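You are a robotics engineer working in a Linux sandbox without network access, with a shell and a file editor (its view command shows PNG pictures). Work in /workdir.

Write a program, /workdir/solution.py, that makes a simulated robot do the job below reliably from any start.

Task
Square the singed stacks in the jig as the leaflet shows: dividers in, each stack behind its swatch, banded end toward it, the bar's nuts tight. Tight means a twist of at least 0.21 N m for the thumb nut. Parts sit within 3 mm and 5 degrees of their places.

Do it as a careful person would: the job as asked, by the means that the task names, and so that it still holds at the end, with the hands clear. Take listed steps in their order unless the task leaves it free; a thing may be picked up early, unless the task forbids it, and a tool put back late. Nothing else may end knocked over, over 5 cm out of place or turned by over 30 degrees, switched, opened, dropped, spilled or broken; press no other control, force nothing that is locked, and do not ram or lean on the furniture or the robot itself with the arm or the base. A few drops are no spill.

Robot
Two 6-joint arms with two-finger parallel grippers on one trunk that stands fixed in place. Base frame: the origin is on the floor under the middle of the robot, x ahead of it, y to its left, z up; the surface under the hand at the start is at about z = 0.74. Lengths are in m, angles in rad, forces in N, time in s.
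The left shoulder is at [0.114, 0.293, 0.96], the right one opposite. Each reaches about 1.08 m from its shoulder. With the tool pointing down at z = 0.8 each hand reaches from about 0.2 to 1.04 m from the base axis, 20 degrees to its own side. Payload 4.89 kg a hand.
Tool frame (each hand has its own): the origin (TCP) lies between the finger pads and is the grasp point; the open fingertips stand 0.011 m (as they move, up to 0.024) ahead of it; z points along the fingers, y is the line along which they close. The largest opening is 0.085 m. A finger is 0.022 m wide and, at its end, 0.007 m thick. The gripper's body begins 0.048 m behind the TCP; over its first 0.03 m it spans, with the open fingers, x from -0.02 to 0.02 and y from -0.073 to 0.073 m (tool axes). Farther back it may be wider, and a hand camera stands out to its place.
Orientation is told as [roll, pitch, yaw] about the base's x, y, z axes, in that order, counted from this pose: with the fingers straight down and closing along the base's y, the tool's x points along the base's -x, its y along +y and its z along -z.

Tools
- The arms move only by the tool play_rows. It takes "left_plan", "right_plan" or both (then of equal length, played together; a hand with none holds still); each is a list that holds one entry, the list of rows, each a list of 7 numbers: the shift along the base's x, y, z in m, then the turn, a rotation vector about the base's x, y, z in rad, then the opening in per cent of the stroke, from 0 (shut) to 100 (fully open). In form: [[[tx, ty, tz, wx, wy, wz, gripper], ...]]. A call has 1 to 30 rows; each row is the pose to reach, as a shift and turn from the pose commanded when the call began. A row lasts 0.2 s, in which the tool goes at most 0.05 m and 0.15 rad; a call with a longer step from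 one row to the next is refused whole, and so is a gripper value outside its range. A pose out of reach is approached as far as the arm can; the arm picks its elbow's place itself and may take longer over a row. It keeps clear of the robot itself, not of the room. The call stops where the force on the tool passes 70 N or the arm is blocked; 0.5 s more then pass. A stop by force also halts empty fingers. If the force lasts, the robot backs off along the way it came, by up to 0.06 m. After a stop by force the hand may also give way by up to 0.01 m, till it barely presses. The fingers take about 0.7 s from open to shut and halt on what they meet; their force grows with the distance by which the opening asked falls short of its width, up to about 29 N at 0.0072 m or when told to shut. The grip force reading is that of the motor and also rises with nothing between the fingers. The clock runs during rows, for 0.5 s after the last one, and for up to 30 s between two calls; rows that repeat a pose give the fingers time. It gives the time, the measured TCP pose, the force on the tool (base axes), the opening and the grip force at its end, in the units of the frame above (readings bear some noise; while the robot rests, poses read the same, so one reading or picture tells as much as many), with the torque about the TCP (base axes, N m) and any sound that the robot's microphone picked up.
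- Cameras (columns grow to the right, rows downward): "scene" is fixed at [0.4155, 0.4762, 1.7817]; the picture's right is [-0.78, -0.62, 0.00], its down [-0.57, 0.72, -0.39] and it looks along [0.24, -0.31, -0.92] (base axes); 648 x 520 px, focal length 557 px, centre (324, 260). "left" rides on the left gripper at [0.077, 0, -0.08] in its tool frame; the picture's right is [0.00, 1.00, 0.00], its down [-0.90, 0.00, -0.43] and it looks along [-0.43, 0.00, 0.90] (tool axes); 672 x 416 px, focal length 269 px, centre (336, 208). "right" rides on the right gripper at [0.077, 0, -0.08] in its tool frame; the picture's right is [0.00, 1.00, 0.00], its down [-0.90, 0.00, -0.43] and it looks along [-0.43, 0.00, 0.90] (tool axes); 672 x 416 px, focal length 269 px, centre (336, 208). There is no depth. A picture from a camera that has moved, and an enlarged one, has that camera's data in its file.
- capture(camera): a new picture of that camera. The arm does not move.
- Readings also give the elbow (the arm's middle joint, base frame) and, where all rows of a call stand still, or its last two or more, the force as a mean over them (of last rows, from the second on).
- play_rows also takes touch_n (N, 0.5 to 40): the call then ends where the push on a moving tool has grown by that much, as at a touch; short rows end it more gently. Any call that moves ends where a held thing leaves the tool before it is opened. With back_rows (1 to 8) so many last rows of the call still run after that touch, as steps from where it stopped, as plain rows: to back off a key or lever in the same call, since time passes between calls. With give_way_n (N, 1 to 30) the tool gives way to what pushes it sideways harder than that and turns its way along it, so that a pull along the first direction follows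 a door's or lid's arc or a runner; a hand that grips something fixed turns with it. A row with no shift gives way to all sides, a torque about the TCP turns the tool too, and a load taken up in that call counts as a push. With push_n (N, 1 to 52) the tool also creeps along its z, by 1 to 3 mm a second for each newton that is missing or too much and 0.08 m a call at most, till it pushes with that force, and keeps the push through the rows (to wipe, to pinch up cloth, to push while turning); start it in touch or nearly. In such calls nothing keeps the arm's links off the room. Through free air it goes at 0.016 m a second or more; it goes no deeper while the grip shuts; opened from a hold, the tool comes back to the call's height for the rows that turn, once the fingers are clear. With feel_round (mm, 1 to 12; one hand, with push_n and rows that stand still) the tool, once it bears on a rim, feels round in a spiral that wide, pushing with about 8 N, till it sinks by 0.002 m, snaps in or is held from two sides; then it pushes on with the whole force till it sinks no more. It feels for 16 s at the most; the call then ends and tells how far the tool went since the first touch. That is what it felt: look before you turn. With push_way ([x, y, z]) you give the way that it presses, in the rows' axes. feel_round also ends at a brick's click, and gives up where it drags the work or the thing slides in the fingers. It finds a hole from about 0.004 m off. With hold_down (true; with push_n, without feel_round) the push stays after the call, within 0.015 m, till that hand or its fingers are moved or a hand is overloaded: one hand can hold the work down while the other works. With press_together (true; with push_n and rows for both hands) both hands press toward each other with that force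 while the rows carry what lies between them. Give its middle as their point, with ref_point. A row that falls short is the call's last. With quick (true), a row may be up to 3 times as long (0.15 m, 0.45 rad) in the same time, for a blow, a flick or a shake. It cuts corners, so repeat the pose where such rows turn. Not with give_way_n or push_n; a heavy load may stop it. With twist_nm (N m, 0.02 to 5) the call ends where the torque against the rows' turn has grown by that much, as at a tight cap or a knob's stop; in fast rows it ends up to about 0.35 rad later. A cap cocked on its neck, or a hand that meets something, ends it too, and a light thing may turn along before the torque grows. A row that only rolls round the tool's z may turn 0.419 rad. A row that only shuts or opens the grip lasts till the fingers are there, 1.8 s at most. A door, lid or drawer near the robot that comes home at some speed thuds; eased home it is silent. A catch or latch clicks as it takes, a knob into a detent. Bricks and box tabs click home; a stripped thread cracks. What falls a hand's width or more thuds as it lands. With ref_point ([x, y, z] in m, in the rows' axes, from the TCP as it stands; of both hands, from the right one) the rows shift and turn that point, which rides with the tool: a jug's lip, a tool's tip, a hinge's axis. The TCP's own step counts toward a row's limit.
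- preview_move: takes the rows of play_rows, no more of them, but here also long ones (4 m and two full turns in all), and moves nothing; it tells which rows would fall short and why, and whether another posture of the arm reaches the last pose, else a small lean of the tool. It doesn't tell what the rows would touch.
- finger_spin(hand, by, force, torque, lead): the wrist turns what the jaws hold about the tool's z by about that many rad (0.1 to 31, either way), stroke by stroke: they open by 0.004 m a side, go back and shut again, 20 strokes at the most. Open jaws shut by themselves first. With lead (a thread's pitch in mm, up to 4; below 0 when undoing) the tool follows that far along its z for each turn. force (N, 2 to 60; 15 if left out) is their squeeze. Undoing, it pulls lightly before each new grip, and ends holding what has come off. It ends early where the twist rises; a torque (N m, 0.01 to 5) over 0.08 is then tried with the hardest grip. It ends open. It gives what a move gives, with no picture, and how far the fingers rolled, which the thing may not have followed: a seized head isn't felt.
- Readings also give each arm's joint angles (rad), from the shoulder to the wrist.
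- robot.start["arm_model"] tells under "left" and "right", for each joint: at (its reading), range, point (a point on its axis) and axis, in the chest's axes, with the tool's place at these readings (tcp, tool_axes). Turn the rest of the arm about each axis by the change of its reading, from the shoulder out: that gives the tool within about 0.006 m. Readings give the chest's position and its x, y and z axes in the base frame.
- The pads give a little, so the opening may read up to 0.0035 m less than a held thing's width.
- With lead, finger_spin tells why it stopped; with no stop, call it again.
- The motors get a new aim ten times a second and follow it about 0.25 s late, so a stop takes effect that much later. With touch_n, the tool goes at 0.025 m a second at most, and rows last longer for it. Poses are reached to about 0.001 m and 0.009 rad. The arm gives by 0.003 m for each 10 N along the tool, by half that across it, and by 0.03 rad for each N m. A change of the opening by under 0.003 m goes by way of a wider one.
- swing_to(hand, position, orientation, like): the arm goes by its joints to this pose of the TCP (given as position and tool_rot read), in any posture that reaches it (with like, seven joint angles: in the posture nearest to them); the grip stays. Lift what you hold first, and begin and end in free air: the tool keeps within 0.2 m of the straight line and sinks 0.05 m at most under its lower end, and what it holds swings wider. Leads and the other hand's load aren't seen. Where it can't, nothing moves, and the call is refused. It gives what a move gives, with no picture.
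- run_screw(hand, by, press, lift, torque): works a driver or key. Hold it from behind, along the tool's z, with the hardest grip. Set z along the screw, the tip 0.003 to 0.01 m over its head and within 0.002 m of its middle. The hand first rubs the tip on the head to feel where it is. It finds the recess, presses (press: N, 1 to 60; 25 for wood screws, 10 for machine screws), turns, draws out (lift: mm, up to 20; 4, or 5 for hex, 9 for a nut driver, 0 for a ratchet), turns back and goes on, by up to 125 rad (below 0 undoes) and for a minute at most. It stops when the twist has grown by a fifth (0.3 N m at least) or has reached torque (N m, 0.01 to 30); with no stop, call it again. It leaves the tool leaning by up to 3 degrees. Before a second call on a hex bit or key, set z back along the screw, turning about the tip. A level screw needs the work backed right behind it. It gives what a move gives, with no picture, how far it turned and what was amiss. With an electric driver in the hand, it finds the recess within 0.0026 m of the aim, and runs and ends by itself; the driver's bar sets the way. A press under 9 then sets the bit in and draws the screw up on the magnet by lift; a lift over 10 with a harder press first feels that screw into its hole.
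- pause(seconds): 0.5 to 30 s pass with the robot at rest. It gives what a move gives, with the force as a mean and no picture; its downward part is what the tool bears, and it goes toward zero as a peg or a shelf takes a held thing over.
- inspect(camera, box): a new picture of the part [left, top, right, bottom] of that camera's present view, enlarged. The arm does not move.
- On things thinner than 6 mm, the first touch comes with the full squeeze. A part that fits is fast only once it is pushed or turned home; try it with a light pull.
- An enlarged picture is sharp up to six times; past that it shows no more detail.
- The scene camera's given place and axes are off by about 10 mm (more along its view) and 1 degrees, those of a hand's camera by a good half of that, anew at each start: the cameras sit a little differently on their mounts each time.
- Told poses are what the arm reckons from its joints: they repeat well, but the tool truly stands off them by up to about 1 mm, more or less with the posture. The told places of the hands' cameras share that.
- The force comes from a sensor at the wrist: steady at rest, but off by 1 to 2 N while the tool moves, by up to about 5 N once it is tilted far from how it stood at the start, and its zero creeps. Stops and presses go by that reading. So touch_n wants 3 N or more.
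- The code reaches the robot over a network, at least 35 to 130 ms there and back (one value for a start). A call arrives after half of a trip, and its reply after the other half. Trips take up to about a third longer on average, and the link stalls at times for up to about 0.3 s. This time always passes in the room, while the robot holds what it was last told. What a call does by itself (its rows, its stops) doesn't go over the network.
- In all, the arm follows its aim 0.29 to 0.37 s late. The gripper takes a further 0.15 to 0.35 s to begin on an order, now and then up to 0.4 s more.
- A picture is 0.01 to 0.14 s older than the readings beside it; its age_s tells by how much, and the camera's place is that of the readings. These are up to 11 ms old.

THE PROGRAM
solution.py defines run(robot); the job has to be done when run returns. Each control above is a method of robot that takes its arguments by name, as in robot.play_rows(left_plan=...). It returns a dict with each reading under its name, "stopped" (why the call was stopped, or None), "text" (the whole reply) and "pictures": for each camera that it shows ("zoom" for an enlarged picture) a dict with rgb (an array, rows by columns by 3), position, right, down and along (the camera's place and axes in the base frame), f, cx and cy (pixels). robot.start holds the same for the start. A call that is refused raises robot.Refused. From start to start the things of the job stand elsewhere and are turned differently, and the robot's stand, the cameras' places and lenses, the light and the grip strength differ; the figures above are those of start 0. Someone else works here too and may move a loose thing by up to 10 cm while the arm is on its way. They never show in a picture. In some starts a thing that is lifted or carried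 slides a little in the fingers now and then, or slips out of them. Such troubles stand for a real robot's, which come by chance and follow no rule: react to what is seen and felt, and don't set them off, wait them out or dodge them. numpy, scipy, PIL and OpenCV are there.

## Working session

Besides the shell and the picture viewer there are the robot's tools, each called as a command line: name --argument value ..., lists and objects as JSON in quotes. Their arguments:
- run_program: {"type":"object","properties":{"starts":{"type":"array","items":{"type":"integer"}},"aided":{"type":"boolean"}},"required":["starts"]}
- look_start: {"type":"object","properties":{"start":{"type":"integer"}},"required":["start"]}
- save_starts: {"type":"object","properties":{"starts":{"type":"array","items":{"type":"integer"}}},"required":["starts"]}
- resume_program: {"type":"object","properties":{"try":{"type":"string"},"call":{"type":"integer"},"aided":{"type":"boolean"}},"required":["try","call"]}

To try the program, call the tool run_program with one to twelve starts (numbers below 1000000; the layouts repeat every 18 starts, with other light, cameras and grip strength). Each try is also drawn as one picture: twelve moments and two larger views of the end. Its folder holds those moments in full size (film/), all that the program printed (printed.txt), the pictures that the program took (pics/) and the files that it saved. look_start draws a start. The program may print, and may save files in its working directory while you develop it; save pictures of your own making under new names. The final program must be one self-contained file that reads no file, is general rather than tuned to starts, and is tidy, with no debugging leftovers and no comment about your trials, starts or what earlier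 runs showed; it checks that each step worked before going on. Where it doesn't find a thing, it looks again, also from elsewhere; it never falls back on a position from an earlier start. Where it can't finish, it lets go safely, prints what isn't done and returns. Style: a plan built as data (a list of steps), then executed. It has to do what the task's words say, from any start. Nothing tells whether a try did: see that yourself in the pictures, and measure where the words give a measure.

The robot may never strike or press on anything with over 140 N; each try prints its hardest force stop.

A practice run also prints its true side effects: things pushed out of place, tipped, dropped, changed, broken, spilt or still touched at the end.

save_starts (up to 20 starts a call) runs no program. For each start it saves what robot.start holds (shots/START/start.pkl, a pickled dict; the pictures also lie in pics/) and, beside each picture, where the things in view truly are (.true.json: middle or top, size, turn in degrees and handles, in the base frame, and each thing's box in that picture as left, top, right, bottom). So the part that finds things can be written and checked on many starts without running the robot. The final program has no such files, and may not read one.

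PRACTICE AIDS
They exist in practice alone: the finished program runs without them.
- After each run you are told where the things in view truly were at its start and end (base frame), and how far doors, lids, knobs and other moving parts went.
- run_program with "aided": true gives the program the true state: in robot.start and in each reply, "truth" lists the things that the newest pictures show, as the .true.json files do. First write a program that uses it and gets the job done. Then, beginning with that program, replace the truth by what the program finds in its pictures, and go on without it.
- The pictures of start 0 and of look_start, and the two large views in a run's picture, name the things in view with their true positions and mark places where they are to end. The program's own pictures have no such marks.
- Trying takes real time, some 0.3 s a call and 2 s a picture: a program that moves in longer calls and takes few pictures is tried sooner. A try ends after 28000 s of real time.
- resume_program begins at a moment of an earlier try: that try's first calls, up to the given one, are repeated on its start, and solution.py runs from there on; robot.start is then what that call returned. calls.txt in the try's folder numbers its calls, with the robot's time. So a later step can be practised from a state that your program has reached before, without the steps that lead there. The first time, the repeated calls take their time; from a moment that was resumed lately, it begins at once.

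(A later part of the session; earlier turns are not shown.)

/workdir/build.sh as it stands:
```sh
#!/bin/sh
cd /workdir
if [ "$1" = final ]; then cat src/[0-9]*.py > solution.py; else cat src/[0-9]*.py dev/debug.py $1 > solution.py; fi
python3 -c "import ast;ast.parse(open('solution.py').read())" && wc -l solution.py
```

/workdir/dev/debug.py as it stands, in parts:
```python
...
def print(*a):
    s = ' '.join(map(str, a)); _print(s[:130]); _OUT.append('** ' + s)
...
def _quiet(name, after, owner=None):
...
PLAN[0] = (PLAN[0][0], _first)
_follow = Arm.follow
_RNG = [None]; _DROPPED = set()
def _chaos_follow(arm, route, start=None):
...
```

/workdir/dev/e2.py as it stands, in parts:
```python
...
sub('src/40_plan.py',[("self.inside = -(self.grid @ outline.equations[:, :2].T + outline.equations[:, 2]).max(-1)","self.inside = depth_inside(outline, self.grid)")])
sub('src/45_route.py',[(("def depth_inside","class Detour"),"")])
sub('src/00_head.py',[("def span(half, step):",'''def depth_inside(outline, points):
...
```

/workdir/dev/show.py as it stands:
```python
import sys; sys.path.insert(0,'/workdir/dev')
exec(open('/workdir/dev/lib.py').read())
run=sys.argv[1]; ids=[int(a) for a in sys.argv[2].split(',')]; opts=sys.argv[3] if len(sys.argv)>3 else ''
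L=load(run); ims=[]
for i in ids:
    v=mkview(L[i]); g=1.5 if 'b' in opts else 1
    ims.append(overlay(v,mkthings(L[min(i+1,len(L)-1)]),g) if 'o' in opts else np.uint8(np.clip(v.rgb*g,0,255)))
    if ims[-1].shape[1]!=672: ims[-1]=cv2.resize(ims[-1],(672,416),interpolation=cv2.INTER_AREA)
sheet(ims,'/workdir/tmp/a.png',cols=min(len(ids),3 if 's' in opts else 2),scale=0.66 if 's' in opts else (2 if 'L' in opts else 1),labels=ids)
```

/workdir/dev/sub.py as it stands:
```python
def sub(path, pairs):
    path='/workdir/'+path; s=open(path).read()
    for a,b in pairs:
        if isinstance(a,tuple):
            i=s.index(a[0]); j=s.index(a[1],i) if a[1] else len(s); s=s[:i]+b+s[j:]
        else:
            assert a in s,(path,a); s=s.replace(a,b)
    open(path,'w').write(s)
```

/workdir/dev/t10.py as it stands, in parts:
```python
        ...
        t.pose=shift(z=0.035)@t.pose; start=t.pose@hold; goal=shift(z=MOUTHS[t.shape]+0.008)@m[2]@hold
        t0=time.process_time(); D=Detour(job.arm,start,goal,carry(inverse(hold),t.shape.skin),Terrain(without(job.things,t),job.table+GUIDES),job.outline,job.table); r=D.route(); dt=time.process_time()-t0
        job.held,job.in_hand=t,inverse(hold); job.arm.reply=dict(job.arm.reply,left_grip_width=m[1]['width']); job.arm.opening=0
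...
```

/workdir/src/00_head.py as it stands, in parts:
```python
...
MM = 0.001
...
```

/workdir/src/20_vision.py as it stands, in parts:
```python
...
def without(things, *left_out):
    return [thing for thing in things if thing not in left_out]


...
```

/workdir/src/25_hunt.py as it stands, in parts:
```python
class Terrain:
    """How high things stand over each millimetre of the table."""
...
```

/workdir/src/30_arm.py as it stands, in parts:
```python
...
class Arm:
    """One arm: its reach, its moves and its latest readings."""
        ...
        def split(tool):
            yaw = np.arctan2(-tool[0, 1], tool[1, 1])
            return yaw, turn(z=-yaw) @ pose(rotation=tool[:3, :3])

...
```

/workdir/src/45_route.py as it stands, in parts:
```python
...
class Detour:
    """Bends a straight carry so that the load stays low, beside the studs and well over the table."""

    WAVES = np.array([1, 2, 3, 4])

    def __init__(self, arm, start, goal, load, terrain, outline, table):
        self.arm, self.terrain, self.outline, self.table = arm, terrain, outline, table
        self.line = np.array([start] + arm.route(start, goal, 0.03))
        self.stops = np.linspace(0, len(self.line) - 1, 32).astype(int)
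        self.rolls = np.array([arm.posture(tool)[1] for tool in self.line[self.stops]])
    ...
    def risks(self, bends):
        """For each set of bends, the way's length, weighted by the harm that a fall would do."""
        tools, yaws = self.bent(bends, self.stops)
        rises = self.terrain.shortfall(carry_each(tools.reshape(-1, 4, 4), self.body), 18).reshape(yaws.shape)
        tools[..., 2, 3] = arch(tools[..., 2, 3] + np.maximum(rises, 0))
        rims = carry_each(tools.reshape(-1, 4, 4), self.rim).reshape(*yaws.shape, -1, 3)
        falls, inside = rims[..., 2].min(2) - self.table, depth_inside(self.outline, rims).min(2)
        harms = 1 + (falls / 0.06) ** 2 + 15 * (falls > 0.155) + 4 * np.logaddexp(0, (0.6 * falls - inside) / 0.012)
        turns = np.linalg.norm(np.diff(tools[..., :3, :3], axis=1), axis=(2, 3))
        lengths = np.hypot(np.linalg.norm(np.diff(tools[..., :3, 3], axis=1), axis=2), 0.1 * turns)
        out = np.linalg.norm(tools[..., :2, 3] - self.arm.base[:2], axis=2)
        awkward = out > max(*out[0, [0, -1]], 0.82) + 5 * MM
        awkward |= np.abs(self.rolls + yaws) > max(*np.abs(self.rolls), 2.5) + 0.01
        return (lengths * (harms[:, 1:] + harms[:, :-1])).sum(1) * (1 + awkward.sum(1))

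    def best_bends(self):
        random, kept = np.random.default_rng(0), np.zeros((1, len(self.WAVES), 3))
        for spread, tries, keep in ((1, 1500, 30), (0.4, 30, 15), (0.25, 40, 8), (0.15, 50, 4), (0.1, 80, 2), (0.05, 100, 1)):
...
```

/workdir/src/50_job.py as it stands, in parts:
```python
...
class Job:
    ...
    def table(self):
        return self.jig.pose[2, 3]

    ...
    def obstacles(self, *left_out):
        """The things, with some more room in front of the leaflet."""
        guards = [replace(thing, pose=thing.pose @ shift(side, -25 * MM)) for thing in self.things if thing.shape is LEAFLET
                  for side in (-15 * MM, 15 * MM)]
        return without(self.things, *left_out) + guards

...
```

View /workdir/tmp/a.png

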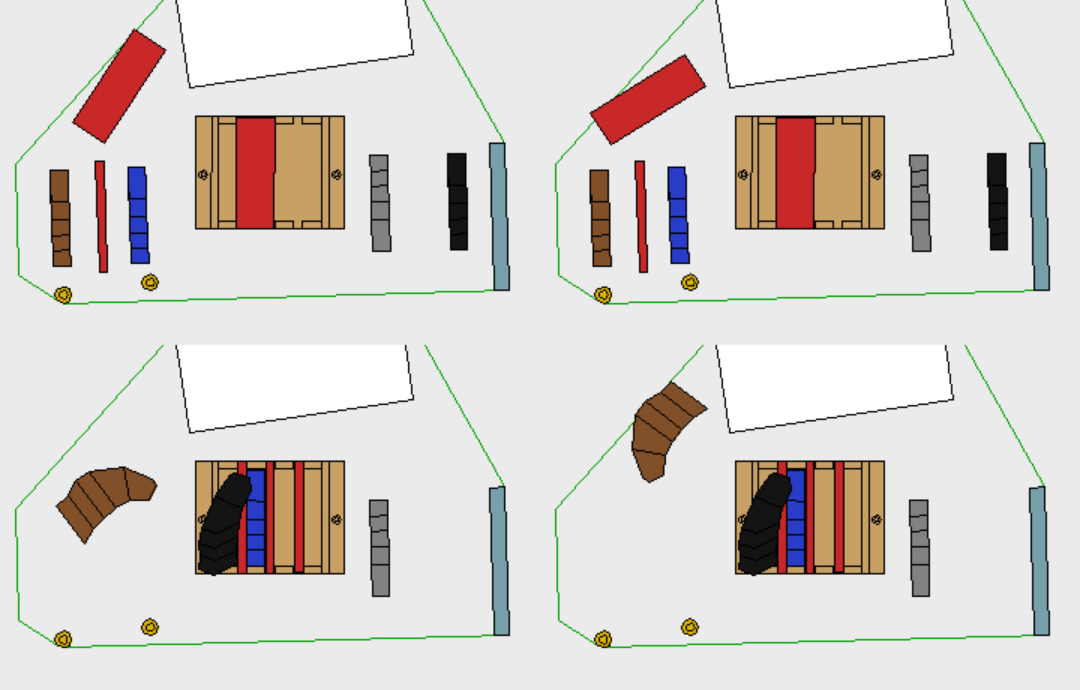

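```bash
cd /workdir/dev && cat > e3.py <<'E'
from sub import sub
sub('src/45_route.py',[
(("        harms = 1 + (falls / 0.06)","        awkward |="),'''        out = np.linalg.norm(tools[..., :2, 3] - self.arm.base[:2], axis=2)
        beyond = np.logaddexp(0, (0.6 * falls - inside) / 0.012) + np.logaddexp(0, (out + 0.4 * falls - 0.9) / 0.02)
        harms = 1 + (falls / 0.06) ** 2 + 15 * (falls > 0.155) + 4 * beyond
        turns = np.linalg.norm(np.diff(tools[..., :3, :3], axis=1), axis=(2, 3))
        lengths = np.hypot(np.linalg.norm(np.diff(tools[..., :3, 3], axis=1), axis=2), 0.1 * turns)
        awkward = out > max(*out[0, [0, -1]], 0.86) + 5 * MM
'''),
("so that the load stays low, beside the studs and well over the table.","so that the load stays low, beside the studs, well over the table and well within reach."),
])
sub('dev/t10.py',[("Terrain(without(job.things,t),","Terrain(job.obstacles(t),")])
sub('dev/debug.py',[("_follow = Arm.follow\n","_quiet('route', lambda r, d: f'n={len(r)}', Detour)\n_follow = Arm.follow\n")])
E
python3 e3.py; python3 t10.py 017_start3 | cut -c10-; cd ..; ./build.sh
```

```text
3 24 red divider 0.7s n 47 87 max h 163 -> 128 n>110: 37 -> 33
3 86 red divider 0.5s n 100 47 max h 80 -> 80 n>110: 0 -> 0
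3 104 red divider 0.6s n 31 64 max h 163 -> 128 n>110: 21 -> 27
3 121 red divider 0.6s n 27 62 max h 163 -> 126 n>110: 18 -> 9
3 139 blue stack 0.7s n 28 54 max h 159 -> 118 n>110: 9 -> 1
3 156 black stack 0.6s n 48 75 max h 150 -> 131 n>110: 35 -> 14
3 203 black stack 0.7s n 34 15 max h 92 -> 102 n>110: 0 -> 0
3 221 brown stack 0.7s n 53 97 max h 157 -> 108 n>110: 20 -> 0
3 297 brown stack 1.1s n 25 18 max h 106 -> 106 n>110: 0 -> 0
3 314 grey stack 0.9s n 110 89 max h 147 -> 133 n>110: 83 -> 12
3 336 steel bar 0.7s n 55 65 max h 163 -> 163 n>110: 28 -> 13
3 356 brass nut 0.5s n 41 44 max h 163 -> 163 n>110: 17 -> 6
3 432 brass nut 0.5s n 41 52 max h 163 -> 163 n>110: 17 -> 8
2076 solution.py
```

View /workdir/tmp/a.png

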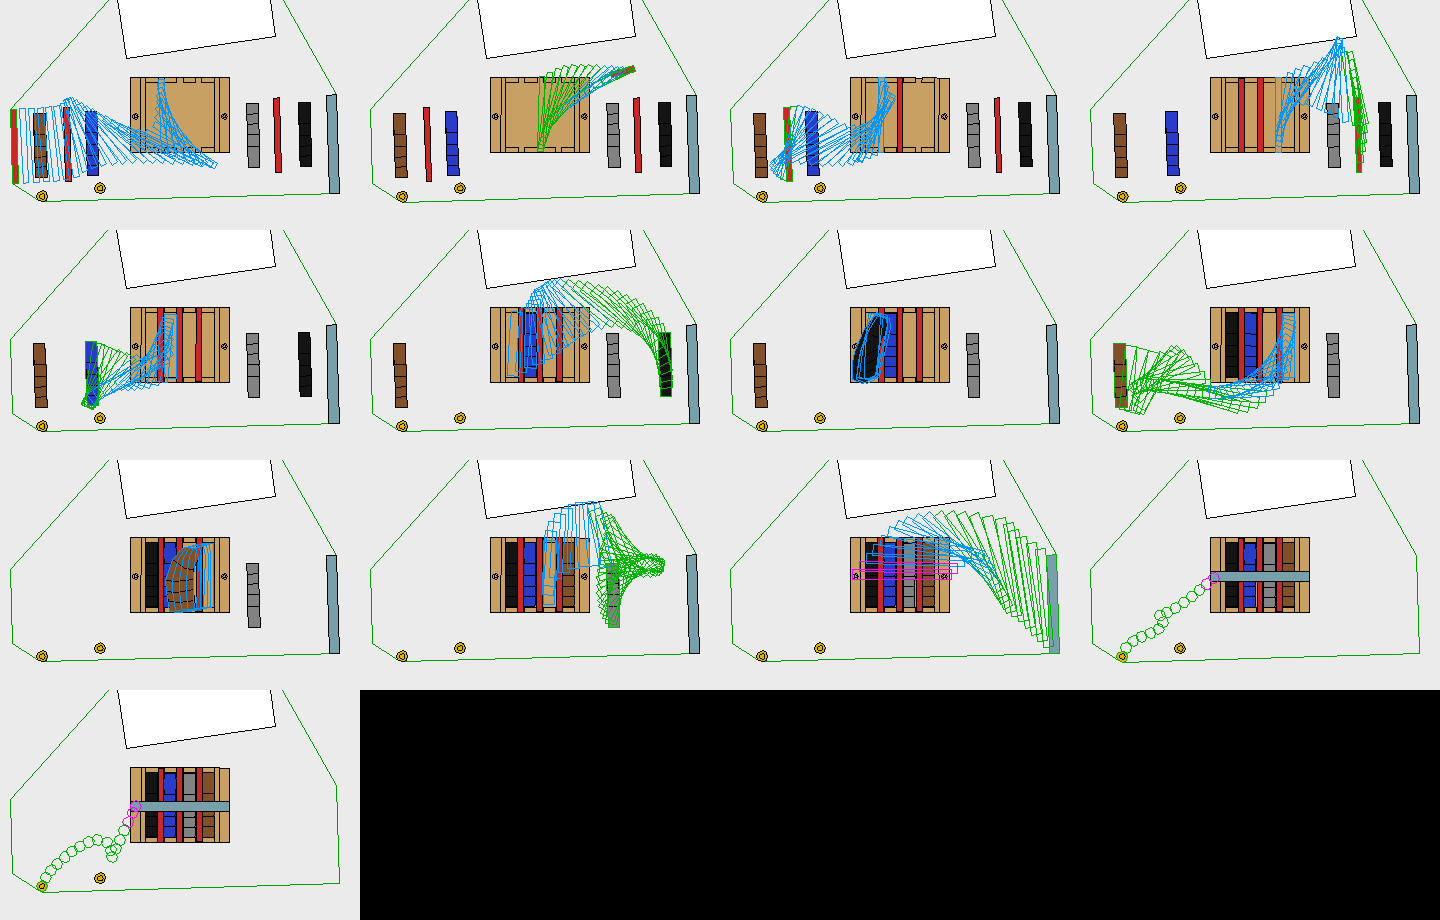

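run_program --starts '[19,23,24,30,31,32]'

```text
start 19: the program ran to its end; ended at 1354 s after 383 calls; force stops 0; side effects: none; picture: runs/018_start19/film.png
truly, at the start (base frame, m): squaring jig middle [0.796, 0.12, 0.815], turned -135.0 degrees; black lining stack middle [0.537, -0.078, 0.802], turned -140.0 degrees; blue lining stack middle [0.903, 0.29, 0.802], turned -138.0 degrees; grey lining stack middle [0.617, 0.005, 0.802], turned 39.0 degrees; brown lining stack middle [1.01, 0.386, 0.802], turned -138.0 degrees; divider middle [1.064, 0.434, 0.784], turned -138.0 degrees; divider middle [0.953, 0.336, 0.784], turned -138.0 degrees; divider middle [0.564, -0.038, 0.784], turned -141.0 degrees; clamp bar middle [0.427, -0.11, 0.756], turned -51.0 degrees; thumb nut middle [0.915, 0.492, 0.757], turned 132.0 degrees; thumb nut middle [0.808, 0.396, 0.757], turned 132.0 degrees; divider board middle [0.514, -0.04, 0.75], turned -141.0 degrees; squaring leaflet middle [0.955, -0.061, 0.873], turned -133.0 degrees
truly, at the end (base frame, m): squaring jig middle [0.796, 0.12, 0.815], turned -135.0 degrees; black lining stack middle [0.853, 0.176, 0.807], turned -135.0 degrees; blue lining stack middle [0.814, 0.139, 0.807], turned -135.0 degrees; grey lining stack middle [0.777, 0.102, 0.807], turned -135.0 degrees; brown lining stack middle [0.741, 0.064, 0.807], turned -135.0 degrees; divider middle [0.833, 0.157, 0.789], turned -135.0 degrees; divider middle [0.796, 0.12, 0.789], turned -135.0 degrees; divider middle [0.759, 0.083, 0.789], turned -135.0 degrees; clamp bar middle [0.794, 0.122, 0.868], turned -135.0 degrees; thumb nut middle [0.88, 0.21, 0.883], turned 104.0 degrees; thumb nut middle [0.706, 0.036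, 0.883], turned 89.0 degrees; squaring leaflet middle [0.955, -0.061, 0.873], turned -133.0 degrees; divider board middle [0.514, -0.04, 0.75], turned -141.0 degrees; sandal leaflet middle [0.507, -0.733, 0.983], turned -135.0 degrees
dividers into their slots: row 4 steps farther than a row can; nothing moved
dividers into their slots: the red divider has slipped from the fingers
thumb nuts tight: the arm was stopped on its way: stopped in row 19 (left hand): the held thing left the tool; the commanded pose 
thumb nuts tight: the brass nut does not sit as it should
All steps are done.

start 23: the program ran to its end; ended at 4034 s after 1186 calls; force stops 0; side effects: none; picture: runs/018_start23/film.png
truly, at the start (base frame, m): squaring jig middle [0.761, 0.156, 0.815], turned -135.0 degrees; black lining stack middle [0.493, -0.06, 0.802], turned -131.0 degrees; blue lining stack middle [0.869, 0.365, 0.802], turned -146.0 degrees; grey lining stack middle [0.586, 0.049, 0.802], turned 49.0 degrees; brown lining stack middle [0.989, 0.445, 0.802], turned -146.0 degrees; divider middle [1.049, 0.485, 0.784], turned -146.0 degrees; divider middle [0.926, 0.402, 0.784], turned -146.0 degrees; divider middle [0.542, -0.002, 0.784], turned -131.0 degrees; clamp bar middle [0.42, -0.098, 0.756], turned -41.0 degrees; thumb nut middle [0.91, 0.563, 0.757], turned 124.0 degrees; thumb nut middle [0.79, 0.483, 0.757], turned 124.0 degrees; divider board middle [0.493, -0.013, 0.75], turned -131.0 degrees
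truly, at the end (base frame, m): squaring jig middle [0.761, 0.156, 0.815], turned -135.0 degrees; black lining stack middle [0.493, -0.06, 0.802], turned -131.0 degrees; blue lining stack middle [0.869, 0.365, 0.802], turned -146.0 degrees; grey lining stack middle [0.597, 0.233, 0.793], turned -30.0 degrees; brown lining stack middle [0.989, 0.445, 0.802], turned -146.0 degrees; divider middle [0.774, 0.218, 0.789], turned -135.0 degrees; divider middle [0.738, 0.18, 0.789], turned -135.0 degrees; divider middle [0.724, 0.118, 0.789], turned -135.0 degrees; clamp bar middle [0.42, -0.098, 0.756], turned -41.0 degrees; thumb nut middle [0.91, 0.563, 0.757], turned 124.0 degrees; thumb nut middle [0.79, 0.483, 0.757], turned 124.0 degrees; squaring leaflet middle [0.993, 0.139, 0.823], turned -154.0 degrees; sandal leaflet middle [0.471, -0.698, 0.983], turned -135.0 degrees; divider board middle [0.493, -0.013, 0.75], turned -131.0 degrees
dividers into their slots: the arm was stopped on its way: stopped in row 23 (left hand): the held thing left the tool; the comman
dividers into their slots: the red divider has slid too far in the fingers
dividers into their slots: the jig is not where it was
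dividers into their slots: the jig is not where it was
dividers into their slots: the jig is not where it was
dividers into their slots: the jig is not where it was
dividers into their slots: the jig is not where it was
dividers into their slots: the jig is not where it was
dividers into their slots: the jig is not where it was
dividers into their slots: the jig is not where it was
dividers into their slots: the jig is not where it was
dividers into their slots: the jig is not where it was
dividers into their slots: the jig is not where it was
dividers into their slots: the arm was stopped on its way: stopped in row 14 (left hand): the held thing left the tool; the comman
dividers into their slots: the jig is not where it was
dividers into their slots: the red divider is not where it was
Not done: dividers into their slots; blue stack behind its swatch; black stack behind its swatch; brown stack behind its swatch; g

start 24: the program ran to its end; ended at 1367 s after 381 calls; force stops 0; side effects: sq right tipped; sq right on the floor; picture: runs/018_start24/film.png
truly, at the start (base frame, m): squaring jig middle [0.761, 0.156, 0.815], turned -135.0 degrees; black lining stack middle [0.484, -0.065, 0.802], turned -135.0 degrees; blue lining stack middle [0.859, 0.363, 0.802], turned -138.0 degrees; grey lining stack middle [0.585, 0.037, 0.802], turned 45.0 degrees; brown lining stack middle [0.965, 0.461, 0.802], turned -138.0 degrees; divider middle [1.018, 0.509, 0.784], turned -138.0 degrees; divider middle [0.909, 0.409, 0.784], turned -138.0 degrees; divider middle [0.537, -0.011, 0.784], turned -135.0 degrees; clamp bar middle [0.409, -0.098, 0.756], turned -45.0 degrees; thumb nut middle [0.85, 0.562, 0.757], turned -11.0 degrees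; thumb nut middle [0.763, 0.468, 0.757], turned 132.0 degrees; divider board middle [0.488, -0.018, 0.75], turned -135.0 degrees; squaring leaflet middle [0.947, -0.05, 0.873], turned -144.0 degrees
truly, at the end (base frame, m): squaring jig middle [0.761, 0.156, 0.815], turned -135.0 degrees; black lining stack middle [0.817, 0.212, 0.807], turned -135.0 degrees; blue lining stack middle [0.778, 0.173, 0.807], turned -135.0 degrees; grey lining stack middle [0.742, 0.137, 0.807], turned -135.0 degrees; brown lining stack middle [0.705, 0.1, 0.807], turned -135.0 degrees; divider middle [0.797, 0.194, 0.789], turned -135.0 degrees; divider middle [0.761, 0.155, 0.789], turned -135.0 degrees; divider middle [0.724, 0.118, 0.789], turned -135.0 degrees; clamp bar middle [0.758, 0.159, 0.868], turned -135.0 degrees; thumb nut middle [0.845, 0.246, 0.883], turned -46.0 degrees; thumb nut middle [0.671, 0.072, 0.883], turned 91.0 degrees; squaring leaflet middle [0.947, -0.05, 0.873], turned -144.0 degrees; sandal leaflet middle [0.471, -0.698, 0.983], turned -135.0 degrees
dividers into their slots: the arm was stopped on its way: stopped in row 11 (left hand): the held thing left the tool; the comman
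blue stack behind its swatch: the arm was stopped on its way: stopped in row 13 (left hand): the held thing left the tool; the com
clamp bar onto the studs: the steel bar is not seen in the fingers
clamp bar onto the studs: the steel bar has slipped from the fingers
All steps are done.

start 30: the program ran to its end; ended at 1082 s after 292 calls; force stops 0; side effects: none; picture: runs/018_start30/film.png
truly, at the start (base frame, m): squaring jig middle [0.761, 0.226, 0.815], turned -135.0 degrees; black lining stack middle [0.449, 0.032, 0.802], turned -138.0 degrees; blue lining stack middle [0.862, 0.394, 0.802], turned -133.0 degrees; grey lining stack middle [0.556, 0.129, 0.802], turned 42.0 degrees; brown lining stack middle [0.96, 0.499, 0.802], turned -133.0 degrees; divider middle [1.009, 0.551, 0.784], turned -133.0 degrees; divider middle [0.908, 0.444, 0.784], turned -133.0 degrees; divider middle [0.505, 0.083, 0.784], turned -138.0 degrees; clamp bar middle [0.373, 0.003, 0.756], turned -48.0 degrees; thumb nut middle [0.869, 0.582, 0.757], turned 113.0 degrees; thumb nut middle [0.758, 0.491, 0.757], turned 137.0 degrees; divider board middle [0.456, 0.078, 0.75], turned -138.0 degrees; squaring leaflet middle [0.945, 0.031, 0.873], turned -142.0 degrees
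truly, at the end (base frame, m): squaring jig middle [0.761, 0.227, 0.815], turned -135.0 degrees; black lining stack middle [0.817, 0.281, 0.807], turned -134.0 degrees; blue lining stack middle [0.778, 0.245, 0.807], turned -135.0 degrees; grey lining stack middle [0.743, 0.208, 0.807], turned -135.0 degrees; brown lining stack middle [0.706, 0.17, 0.807], turned -135.0 degrees; divider middle [0.798, 0.264, 0.789], turned -135.0 degrees; divider middle [0.761, 0.225, 0.789], turned -135.0 degrees; divider middle [0.723, 0.19, 0.789], turned -135.0 degrees; clamp bar middle [0.759, 0.229, 0.868], turned -135.0 degrees; thumb nut middle [0.845, 0.316, 0.883], turned 74.0 degrees; thumb nut middle [0.671, 0.142, 0.883], turned 102.0 degrees; sandal leaflet middle [0.471, -0.627, 0.983], turned -135.0 degrees; squaring leaflet middle [0.945, 0.031, 0.873], turned -142.0 degrees; divider board middle [0.456, 0.078, 0.75], turned -138.0 degrees
brown stack behind its swatch: the brown stack does not sit as it should
clamp bar onto the studs: the steel bar has slipped from the fingers
All steps are done.

start 31: the program ran to its end; ended at 1090 s after 293 calls; force stops 0; side effects: none; picture: runs/018_start31/film.png
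truly, at the start (base frame, m): squaring jig middle [0.761, 0.156, 0.815], turned -135.0 degrees; black lining stack middle [0.467, -0.048, 0.802], turned -141.0 degrees; blue lining stack middle [0.882, 0.322, 0.802], turned -130.0 degrees; grey lining stack middle [0.579, 0.044, 0.802], turned 39.0 degrees; brown lining stack middle [0.975, 0.433, 0.802], turned -130.0 degrees; divider middle [1.021, 0.488, 0.784], turned -130.0 degrees; divider middle [0.926, 0.375, 0.784], turned -130.0 degrees; divider middle [0.526, 0.001, 0.784], turned -141.0 degrees; clamp bar middle [0.425, -0.128, 0.756], turned -33.0 degrees; thumb nut middle [0.866, 0.524, 0.757], turned 140.0 degrees; thumb nut middle [0.766, 0.43, 0.758], turned -36.0 degrees; divider board middle [0.476, -0.002, 0.75], turned -141.0 degrees; squaring leaflet middle [0.851, -0.076, 0.873], turned -137.0 degrees; stack board middle [0.929, 0.425, 0.75], turned -130.0 degrees
truly, at the end (base frame, m): squaring jig middle [0.761, 0.156, 0.815], turned -135.0 degrees; black lining stack middle [0.816, 0.21, 0.807], turned -135.0 degrees; blue lining stack middle [0.78, 0.174, 0.807], turned -135.0 degrees; grey lining stack middle [0.743, 0.137, 0.807], turned -135.0 degrees; brown lining stack middle [0.705, 0.1, 0.807], turned -135.0 degrees; divider middle [0.798, 0.193, 0.789], turned -135.0 degrees; divider middle [0.724, 0.118, 0.789], turned -135.0 degrees; divider middle [0.761, 0.156, 0.789], turned -135.0 degrees; clamp bar middle [0.758, 0.157, 0.868], turned 45.0 degrees; thumb nut middle [0.845, 0.246, 0.883], turned 127.0 degrees; thumb nut middle [0.671, 0.071, 0.883], turned -72.0 degrees; squaring leaflet middle [0.851, -0.076, 0.873], turned -137.0 degrees; divider board middle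 [0.476, -0.002, 0.75], turned -141.0 degrees; sandal leaflet middle [0.471, -0.698, 0.983], turned -135.0 degrees
dividers into their slots: the red divider does not sit as it should
dividers into their slots: the red divider has slipped from the fingers
All steps are done.

start 32: the program ran to its end; ended at 1386 s after 401 calls; force stops 0; side effects: none; picture: runs/018_start32/film.png
truly, at the start (base frame, m): squaring jig middle [0.761, 0.226, 0.815], turned -135.0 degrees; black lining stack middle [0.458, 0.012, 0.802], turned -131.0 degrees; blue lining stack middle [0.885, 0.45, 0.802], turned -145.0 degrees; grey lining stack middle [0.552, 0.121, 0.802], turned 49.0 degrees; brown lining stack middle [1.003, 0.533, 0.802], turned -145.0 degrees; divider middle [1.062, 0.574, 0.784], turned -145.0 degrees; divider middle [0.94, 0.489, 0.784], turned -145.0 degrees; divider middle [0.507, 0.07, 0.784], turned -131.0 degrees; clamp bar middle [0.41, -0.007, 0.756], turned -40.0 degrees; thumb nut middle [0.921, 0.649, 0.757], turned 125.0 degrees; thumb nut middle [0.803, 0.567, 0.757], turned 125.0 degrees; divider board middle [0.459, 0.059, 0.75], turned -131.0 degrees; squaring leaflet middle [0.885, -0.015, 0.873], turned -147.0 degrees
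truly, at the end (base frame, m): squaring jig middle [0.761, 0.227, 0.815], turned -135.0 degrees; black lining stack middle [0.816, 0.282, 0.807], turned -135.0 degrees; blue lining stack middle [0.779, 0.245, 0.807], turned -135.0 degrees; grey lining stack middle [0.742, 0.209, 0.807], turned -135.0 degrees; brown lining stack middle [0.705, 0.171, 0.807], turned -135.0 degrees; divider middle [0.798, 0.264, 0.789], turned -135.0 degrees; divider middle [0.723, 0.189, 0.789], turned -135.0 degrees; divider middle [0.761, 0.227, 0.789], turned -135.0 degrees; clamp bar middle [0.759, 0.229, 0.868], turned -135.0 degrees; thumb nut middle [0.845, 0.317, 0.883], turned 115.0 degrees; thumb nut middle [0.671, 0.142, 0.883], turned 97.0 degrees; sandal leaflet middle [0.471, -0.627, 0.983], turned -135.0 degrees; squaring leaflet middle [0.885, -0.015, 0.873], turned -147.0 degrees; divider board middle [0.459, 0.059, 0.75], turned -131.0 degrees
thumb nuts tight: the brass nut has slipped from the fingers
thumb nuts tight: the arm was stopped on its way: stopped in row 16 (left hand): the held thing left the tool; the commanded pose 
thumb nuts tight: the arm was stopped on its way: stopped in row 14 (left hand): the held thing left the tool; the commanded pose 
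thumb nuts tight: the arm was stopped on its way: stopped in row 16 (left hand): the held thing left the tool; the commanded pose 
thumb nuts tight: the fingers did not close on the brass nut as they should
All steps are done.
```

```bash
cd /workdir && python3 dev/brief.py 018_start24 018_start19 018_start30 018_start31 018_start32 | cut -c1-250
```

```text
##### 018_start24
p43 red divider c=2.3 w=16 tip=[0 -48 32] lean=0>0 seat  ** dividers into their slots: the arm was stopped on its way: stopped in row 11 (left hand): the held thing le
r52  ? brown stack 0.46
    H red divider v16-23 0.90[908 411.8 795.5]up[-1 -0 100] 0.01[902.9 403.8 897.5]up[-0 -0 100]
    H red divider v24-26 0.93[907.9 411.4 796.5]up[0 0 100] 0.93[907.9 411.4 796.5]up[-0 -0 100]
p118 blue stack c=1.0 w=32 tip=[0 -6 78] lean=0>0 seat  ** blue stack behind its swatch: the arm was stopped on its way: stopped in row 13 (left hand): the held thing
r126 
    H blue stack v37-44 0.76[909.2 376.7 801.8]up[0 -0 100] 0.09[874.8 381.1 836.5]up[0 -0 100]
    H blue stack v45-47 0.77[909.4 376.7 801.7]up[-0 -0 100] 0.77[909.4 376.7 801.7]up[0 -0 100]
p231 steel bar c=6.8 w=28 tip=[0 40 4] lean=10>10 seat |0.52B[-0.3 -0.4 -2.3 0 23.2 0.1]  ** clamp bar onto the studs: the steel bar is not seen in the fingers
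r243 |0.87B[-16.1 -0.4 -23.2 0 30.1 0] 
    H steel bar v70-77 0.94[417.2 -102.9 746.9]up[-3 -0 100] 0.94[417.2 -102.9 746.9]up[3 0 100] 0.86[416.3 -103.1 749.6]up[21 0 98
    H steel bar v78-80 0.95[417.5 -102.8 746.9]up[0 -0 100] 0.95[417.5 -102.8 746.9]up[-0 0 100]
p276 steel bar c=6.8 w=28 tip=[0 -40 4] lean=10>10 seat  ** clamp bar onto the studs: the steel bar has slipped from the fingers
r283 
    H steel bar v82-89 0.95[419.3 -98.4 746.8]up[0 0 100] 0.95[419.2 -98.5 746.8]up[-3 -0 100] 0.83[418.1 -98.8 749.8]up[-23 -0 97]
    H steel bar v90-92 0.97[419.5 -98.3 747]up[0 -0 100] 0.97[419.5 -98.3 747]up[0 -0 100]
p355 brass nut c=0.7 w=29 tip=[0 0 4] lean=0>0 seat |0.93 => [-0.7 0.5 1.2 -0.2 -0.1 0]  ** All steps are done. rss 411 cpu 241
##### 018_start19
p43 red divider c=3.2 w=16 tip=[0 -44 43] lean=10>10 seat  ** dividers into their slots: row 4 steps farther than a row can; nothing moved
r51 |0.87 |0.87  ? brown stack 0.65
    H red divider v18-25 0.88[953 335.3 783.8]up[0 1 100] 0.88[953 335.3 783.8]up[0 1 100]
    H red divider v26-28 0.89[952.9 335.4 784.2]up[-0 -0 100] 0.89[952.9 335.4 784.2]up[0 0 100]
p108 red divider c=5.4 w=16 tip=[0 46 53] lean=10>10 seat  ** dividers into their slots: the red divider has slipped from the fingers
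r115 
    H red divider v35-42 0.85[559.3 -33.7 784.2]up[-0 0 100] 0.27[563.5 -34.3 820.6]up[-3 4 100]
    H red divider v43-45 0.90[559.4 -33.6 784.2]up[0 -0 100] 0.90[559.4 -33.6 784.2]up[0 -0 100]
p256 brass nut c=0.7 w=29 tip=[0 0 4] lean=0>0 seat  ** thumb nuts tight: the arm was stopped on its way: stopped in row 19 (left hand): the held thing left the to
r264  ? blue stack 0.62 ? brown stack 0.63 ? black stack 0.65 ? grey stack 0.56
    H brass nut v73-80 0.93[858.5 345.1 756.8]up[-0 0 100] 0.01[818.8 337.8 792.9]up[-0 -0 100]
    H brass nut v81-83 0.99[858.5 344.8 757.6]up[-0 -0 100] 0.97[858.5 344.8 757.6]up[-0 0 100]
p313 brass nut c=0.2 w=29 tip=[0 0 4] lean=0>0 seat |0.96 |0.93 => [-1.5 1.4 2.3 -0.3 -0.1 -0]  ** thumb nuts tight: the brass nut does not sit as it should
r336  ? blue stack 0.60 ? brown stack 0.63 ? black stack 0.65 ? grey stack 0.58
    H brass nut v93-100 0.71[705.9 35.8 883.9]up[-0 -0 100] 0.69[705.9 35.8 883.9]up[-0 0 100]
    H brass nut v101-103 0.80[705.9 35.5 883.7]up[0 -0 100]
p364 brass nut c=0.4 w=29 tip=[0 0 4] lean=0>0 seat => [0.9 -0.5 -0.2 -0.1 0.1 0]  ** All steps are done. rss 405 cpu 237
##### 018_start30
p122 brown stack c=2.0 w=32 tip=[0 -22 77] lean=10>10 seat |0.89B |0.87 => [-0.2 2.5 3.5 -0.8 0.2 -0.5]  ** brown stack behind its swatch: the brown stack does not sit as it should
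r142  ? blue stack 0.53
    H brown stack v38-45 0.70[705.4 170.1 805.7]up[-0 -0 100] 0.70[705.4 170.1 805.7]up[-0 -0 100] 0.43[698.6 176.3 815.3]up[-1 4 1
    H brown stack v46-48 0.65[705.4 170 805.7]up[-0 -0 100] 0.65[705.4 170 805.7]up[-0 -0 100] 0.44[697.9 174.4 808.9]up[3 7 100]=> [-0.6 0.5 1.1 -0.1 0.3 -0] 
p190 steel bar c=6.8 w=28 tip=[0 40 4] lean=10>10 seat  ** clamp bar onto the studs: the steel bar has slipped from the fingers
r197  ? blue stack 0.65 ? black stack 0.66
    H steel bar v55-62 0.95[371.2 1 753.2]up[-4 0 100] 0.95[371.2 1 753.2]up[-4 0 100] 0.78[377.2 -5.7 753.1]up[-4 0 100]
    H steel bar v63-65 0.95[371 2 754.2]up[0 0 100] 0.95[371 2 754.2]up[-0 -0 100]
p265 brass nut c=0.7 w=29 tip=[0 0 4] lean=0>0 seat |0.98 => [-1 0.3 0.8 -0.2 -0.1 0]  ** All steps are done. rss 389 cpu 188
##### 018_start31
p43 red divider c=2.7 w=16 tip=[0 -62 33] lean=10>10 seat |0.96 => [-0.3 1.8 -2.9 1 0.3 0.1]  ** dividers into their slots: the red divider does not sit as it should
r62 
    H red divider v19-26 0.89[724.3 118 788.6]up[-0 0 100] 0.89[724.3 118 788.6]up[-0 0 100] 0.89[724.3 118 788.6]up[0 -0 100]
    H red divider v27-29 0.89[724.3 118 789.3]up[-0 -0 100] 0.89[724.3 118 789.3]up[-0 -0 100]=> [0.1 -0.5 1.3 -0.1 0.1 0.2] 
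p90 red divider c=2.0 w=16 tip=[0 14 43] lean=20>20 seat  ** dividers into their slots: the red divider has slipped from the fingers
r97 
    H red divider v31-38 0.89[524.5 2.4 783.4]up[0 -0 100] 0.17[524.3 2 821.3]up[1 -0 100]
    H red divider v39-41 0.92[524.6 2.6 784]up[1 0 100] 0.92[524.6 2.6 784]up[-1 -0 100]
p264 brass nut c=0.2 w=29 tip=[0 0 4] lean=0>0 seat |0.89 |0.89 => [-0.3 0.1 0.4 -0.1 -0 0]  ** All steps are done. rss 371 cpu 180
##### 018_start32
p194 brass nut c=0.2 w=29 tip=[0 0 4] lean=0>0 seat  ** thumb nuts tight: the brass nut has slipped from the fingers
r201  ? brown stack 0.60 ? black stack 0.59 ? grey stack 0.62
    H brass nut v50-57 0.92[803.4 566.9 757.5]up[-0 -0 100] 0.02[806.4 569.8 784.5]up[-0 -0 100]
    H brass nut v58-60 1.00[803.6 566.8 757.5]up[-0 0 100] 1.00[803.6 566.8 757.5]up[0 0 100]
p228 brass nut c=0.2 w=29 tip=[0 0 4] lean=0>0 seat  ** thumb nuts tight: the arm was stopped on its way: stopped in row 16 (left hand): the held thing left the to
r236  ? brown stack 0.60 ? black stack 0.59 ? grey stack 0.63
    H brass nut v62-69 0.70[780.4 480.3 754.3]up[-69 72 -4] 0.00[754.8 417.6 816.6]up[0 -0 100]
    H brass nut v70-72 0.78[780.5 480.4 754.5]up[17 99 -1] 0.74[780.4 480.3 754.5]up[-69 72 -1]
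p264 brass nut c=2.4 w=29 tip=[-1 -5 14] lean=31>60 park[545.7 118.6 757.3]up[0 0 100]  ** thumb nuts tight: the arm was stopped on its way: stopped in row 14 (left hand): the held thing left the to
r273  ? brown stack 0.56 ? black stack 0.58 ? grey stack 0.62
    H brass nut v74-81 0.94[764.1 422.5 748.1]up[-0 0 100] 0.00[726.2 371.1 835.6]up[17 92 36]
    H brass nut v82-84 1.00[764 422.3 748.4]up[0 0 100] 1.00[764 422.3 748.4]up[-0 0 100]
p301 brass nut c=0.2 w=29 tip=[0 0 4] lean=0>0 seat  ** thumb nuts tight: the arm was stopped on its way: stopped in row 16 (left hand): the held thing left the to
r310  ? brown stack 0.62 ? black stack 0.60 ? grey stack 0.62
    H brass nut v86-93 0.96[710 368.8 748.7]up[0 0 100] 0.00[653.8 321.7 780.9]up[-0 0 100]
    H brass nut v94-96 1.00[710 368.6 748.5]up[0 0 100] 1.00[710 368.6 748.5]up[0 0 100]
p338 brass nut c=0.2 w=29 tip=[0 0 4] lean=0>0 seat  ** thumb nuts tight: the fingers did not close on the brass nut as they should
r347  ? brown stack 0.60 ? black stack 0.62 ? grey stack 0.65
    H brass nut v98-105 0.94[674.7 451.1 748.4]up[0 0 100] 0.00[710.4 367 752.1]up[-0 0 100]
    H brass nut v106-108 0.99[675.1 450.9 748.6]up[-0 0 100] 0.99[675.1 450.9 748.6]up[0 0 100]
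p375 brass nut c=0.2 w=29 tip=[0 0 4] lean=0>0 seat |0.86 => [0 -0.7 0.7 0.1 -0 -0]  ** All steps are done. rss 407 cpu 223
```

View /workdir/runs/018_start24/film.png

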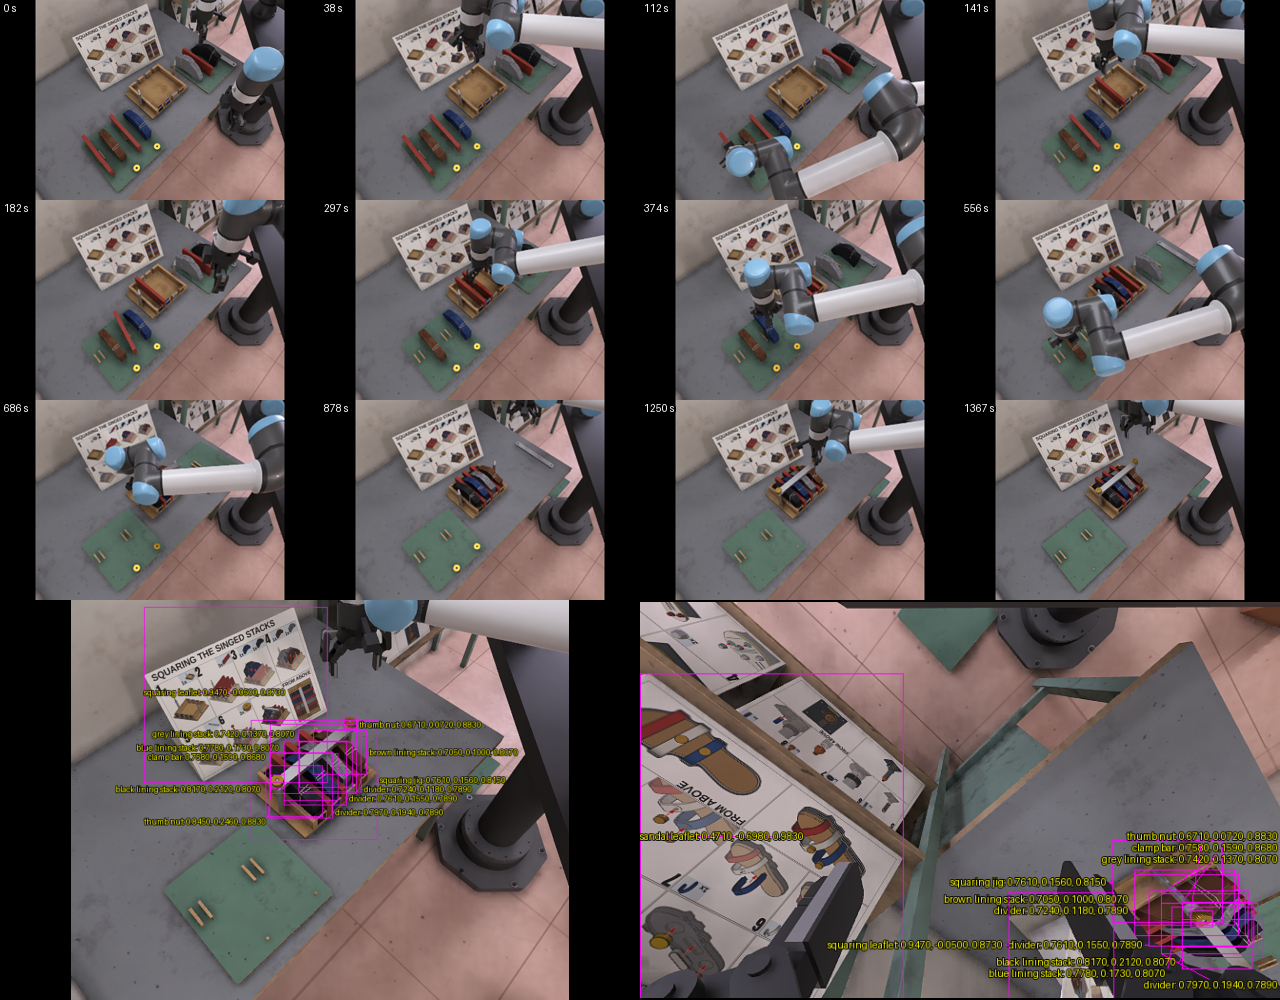

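```bash
cd /workdir && sed -n '/^== plan at call 231/,/^== plan at call 276/p' runs/018_start24/log.txt | head -36 | cut -c1-150; grep -h "load slid" runs/018*/log.txt | python3 -c "
import sys,re
for l in sys.stdin:
    v=[float(x) for x in l[l.index('[')+1:l.index(']')].split()]
    if max(map(abs,v))>2: print(v,end=' ')
"; python3 dev/show.py 018_start24 66,67,68,69
```

```text
== plan at call 231
  plan 0.6s MOVE steel bar c=6.8 w=28 tip=[ 0. 40.  4.] lean=10>10 seat
   [231] t=652 play l [18]  p=[378.1 -65.9 881.6] w=85.2 F=[ 0.5  0.3 -1.4] T=[-6.  5. -1.]  
   [232] pic 66
  fit steel bar v[66] sup=0.93 tint=1.00 d=[ 0.  -0.1  0.2  0.1 -0.  -0. ]
   [233] t=654 play l [3]  p=[378.4 -66.8 881.6] w=37.2 F=[ 1.1  0.8 -0.9] T=[-12.  15.  -3.]  
   [234] t=655 play l [4]  p=[378.4 -66.8 881.6] w=37.2 F=[ 1.2  0.8 -0.7] T=[-12.  15.  -3.]  
   [235] t=660 play l [22] {'touch_n': 6} p=[378.3 -67.  775.4] w=37.2 F=[0.3 0.4 0.2] T=[-5.  3.  1.]  
   [236] t=662 play l [4]  p=[378.3 -67.  775.4] w=27.9 F=[0.5 1.2 0.3] T=[-16.   8.   1.]  
   [237] t=665 play l [8] {'touch_n': 12} p=[378.6 -66.4 811. ] w=27.9 F=[ 0.8  0.6 -3.7] T=[ 0. 18. -3.]  
  route 0.7s n=82
   [238] t=672 play l [30]  p=[579.8 151.6 837.1] w=27.9 F=[ 0.5  0.7 -3.4] T=[-2.  1.  0.]  
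   [239] t=677 play l [18]  p=[788.3 190.7 925.3] w=29.6 F=[-2.1  4.5 -1.9] T=[  0.  40. -82.]  
   [240] pic 67
  fit steel bar v[67] sup=0.14 tint=0.89 d=[-0.   0.5  1.8 -1.  -0.  -0. ]
  best_fit 1.3s steel bar v[67] sup=0.24 crisp=0.45
  best_fit 0.7s steel bar v[67] sup=0.52 crisp=0.63
  load slid [-0.3 -0.4 -2.3  0.  23.2  0.1] jigsup=0.76
   [241] t=682 play l [12]  p=[789.2 187.3 922.3] w=30.0 F=[-1.   3.  -3.3] T=[  9.   9. -42.]  
   [242] pic 68
  fit steel bar v[68] sup=0.14 tint=0.75 d=[-0.5 -0.6 -0.5  0.1 -0.  -0.2]
  best_fit 1.5s steel bar v[68] sup=0.34 crisp=0.58
  best_fit 0.8s steel bar v[68] sup=0.36 crisp=0.66
** clamp bar onto the studs: the steel bar is not seen in the fingers
== recover at call 243
   [243] t=686 play l [4]  p=[788.9 187.2 922.4] w=30.0 F=[-1.1  2.6 -3.5] T=[  8.  12. -44.]  
  route 0.7s n=94
   [244] t=694 play l [30]  p=[543.4  55.4 801.6] w=27.9 F=[-1.  -0.4 -3.2] T=[ -4. -14.  11.]  {'heard': 'thud, thud'}
   [245] t=699 play l [24]  p=[379.8 -67.8 799.5] w=27.9 F=[ 0.5  1.4 -2.1] T=[-25.  -3. -13.]  
   [246] pic 69
  fit steel bar v[69] sup=0.09 tint=0.99 d=[-0.  -0.6 -0.  -0.4  0.  -0.1]
  best_fit 1.5s steel bar v[69] sup=0.45 crisp=0.45
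  best_fit 0.5s steel bar v[69] sup=0.87 crisp=0.50
  load slid [-16.1  -0.4 -23.2   0.   30.1   0. ] jigsup=0.69
   [247] t=704 play l [22] {'touch_n': 4} p=[380.3 -68.5 772.9] w=27.9 F=[ 0.5  0.9 -0.3] T=[-18.  -3.  -4.] stopped in row 8 (left hand): the force o
   [248] t=706 play l [4]  p=[379.8 -67.8 773.1] w=32.4 F=[0.1 0.9 0.1] T=[-10.  -1.  -4.]  
[2.0, -0.6, 3.3, -0.1, 0.6, -0.1] [2.0, -0.7, 3.4, -0.1, 0.7, -0.1] [-0.2, -0.6, 6.6, -0.0, -0.5, -0.0] [-0.2, -0.6, 6.6, -0.0, -0.6, -0.0] [-0.5, -0.0, -2.1, -0.1, -1.3, 0.1] [-0.5, -0.0, -2.1, -0.1, -1.3, 0.1] [-0.3, 0.0, -2.3, -0.1, -1.3, 0.1] [8.3, 0.1, 3.7, 0.0, -24.7, 0.3] [0.8, -0.0, 1.6, 0.0, 2.1, 0.0] [-0.9, 0.1, 2.5, -0.0, 3.1, -0.0] [-0.9, 0.1, 2.5, -0.1, 3.0, -0.0] [-0.6, 0.2, 3.2, -0.0, 1.1, -0.1] [-0.6, 0.4, 3.4, -0.0, 1.2, -0.3] [-3.3, 0.1, 5.3, 0.0, 5.6, -0.0] [-3.3, 0.1, 5.3, 0.0, 5.6, -0.0] [-1.5, -0.0, 0.1, 0.0, 2.4, 0.0] [-1.5, 0.0, 0.4, 0.0, 2.3, -0.0] [-0.0, 0.2, 2.3, -0.1, 1.5, -0.0] [-0.0, 0.3, 2.3, -0.1, 1.5, -0.1] [-0.1, 0.2, 2.4, -0.1, 1.5, 0.0] [-0.3, 0.3, 3.3, 0.0, 1.3, -0.1] [-0.2, 0.3, 3.3, -0.0, 1.3, -0.1] [-0.3, 0.3, 3.1, -0.0, 1.3, -0.1] [0.4, 0.3, 3.1, -0.0, 1.4, -0.3] [0.4, 0.3, 3.2, -0.0, 1.8, -0.4] [0.3, 0.2, 2.7, -0.0, 1.8, -0.3] [-0.4, 0.3, 3.1, -0.0, 1.2, -0.1] [-0.5, 0.3, 2.9, -0.0, 1.2, -0.2] [-0.4, 0.1, 2.4, -0.0, 1.3, -0.0] [-0.2, 0.1, 2.7, -0.0, 1.6, 0.0] [0.1, 0.1, 2.7, -0.0, 1.7, 0.0] [-1.0, 0.1, 3.5, -0.0, 2.7, 0.0] [-1.0, 0.1, 3.6, 0.0, 2.7, -0.0] [0.7, 0.1, 3.3, 0.0, 2.0, -0.2] [0.6, 0.1, 3.2, 0.0, 2.0, -0.2] [0.7, 0.0, 3.5, 0.0, 2.0, -0.1] [1.2, 0.2, 26.8, -0.0, 7.4, 0.1] [1.2, 0.1, 25.8, -0.1, 8.8, -0.1] [1.1, 0.1, 25.6, -0.0, 8.7, -0.1] [-0.7, 0.8, 1.1, 0.2, 3.4, -0.1] [-0.8, 0.9, 1.1, 0.3, 3.5, -0.1] [1.4, 0.8, 1.7, 0.0, -3.0, 0.1] [1.1, 0.8, 1.7, 0.1, -2.9, 0.1] [-0.3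, -0.4, -2.3, 0.0, 23.2, 0.1] [-16.1, -0.4, -23.2, 0.0, 30.1, 0.0] [-1.6, -1.4, 4.0, -0.1, 5.7, -0.2] [-1.6, -1.2, 4.3, -0.1, 5.9, -0.3] [-0.8, -0.7, 1.0, -0.1, 2.5, 0.0] [-0.8, -0.7, 0.9, -0.1, 2.4, 0.0] [0.5, -0.7, 6.4, -0.1, -0.5, 0.0] [0.8, -0.7, 6.4, -0.1, -0.7, 0.0] [0.1, -0.6, 3.6, -0.1, -0.9, 0.0] [0.1, -0.6, 3.6, -0.1, -0.9, 0.0] [-1.0, -0.6, 0.6, 0.0, 4.1, 0.0] [-1.0, -0.6, 0.8, 0.0, 4.3, 0.0] [-1.0, -0.6, 0.9, 0.0, 4.4, 0.0] 
```

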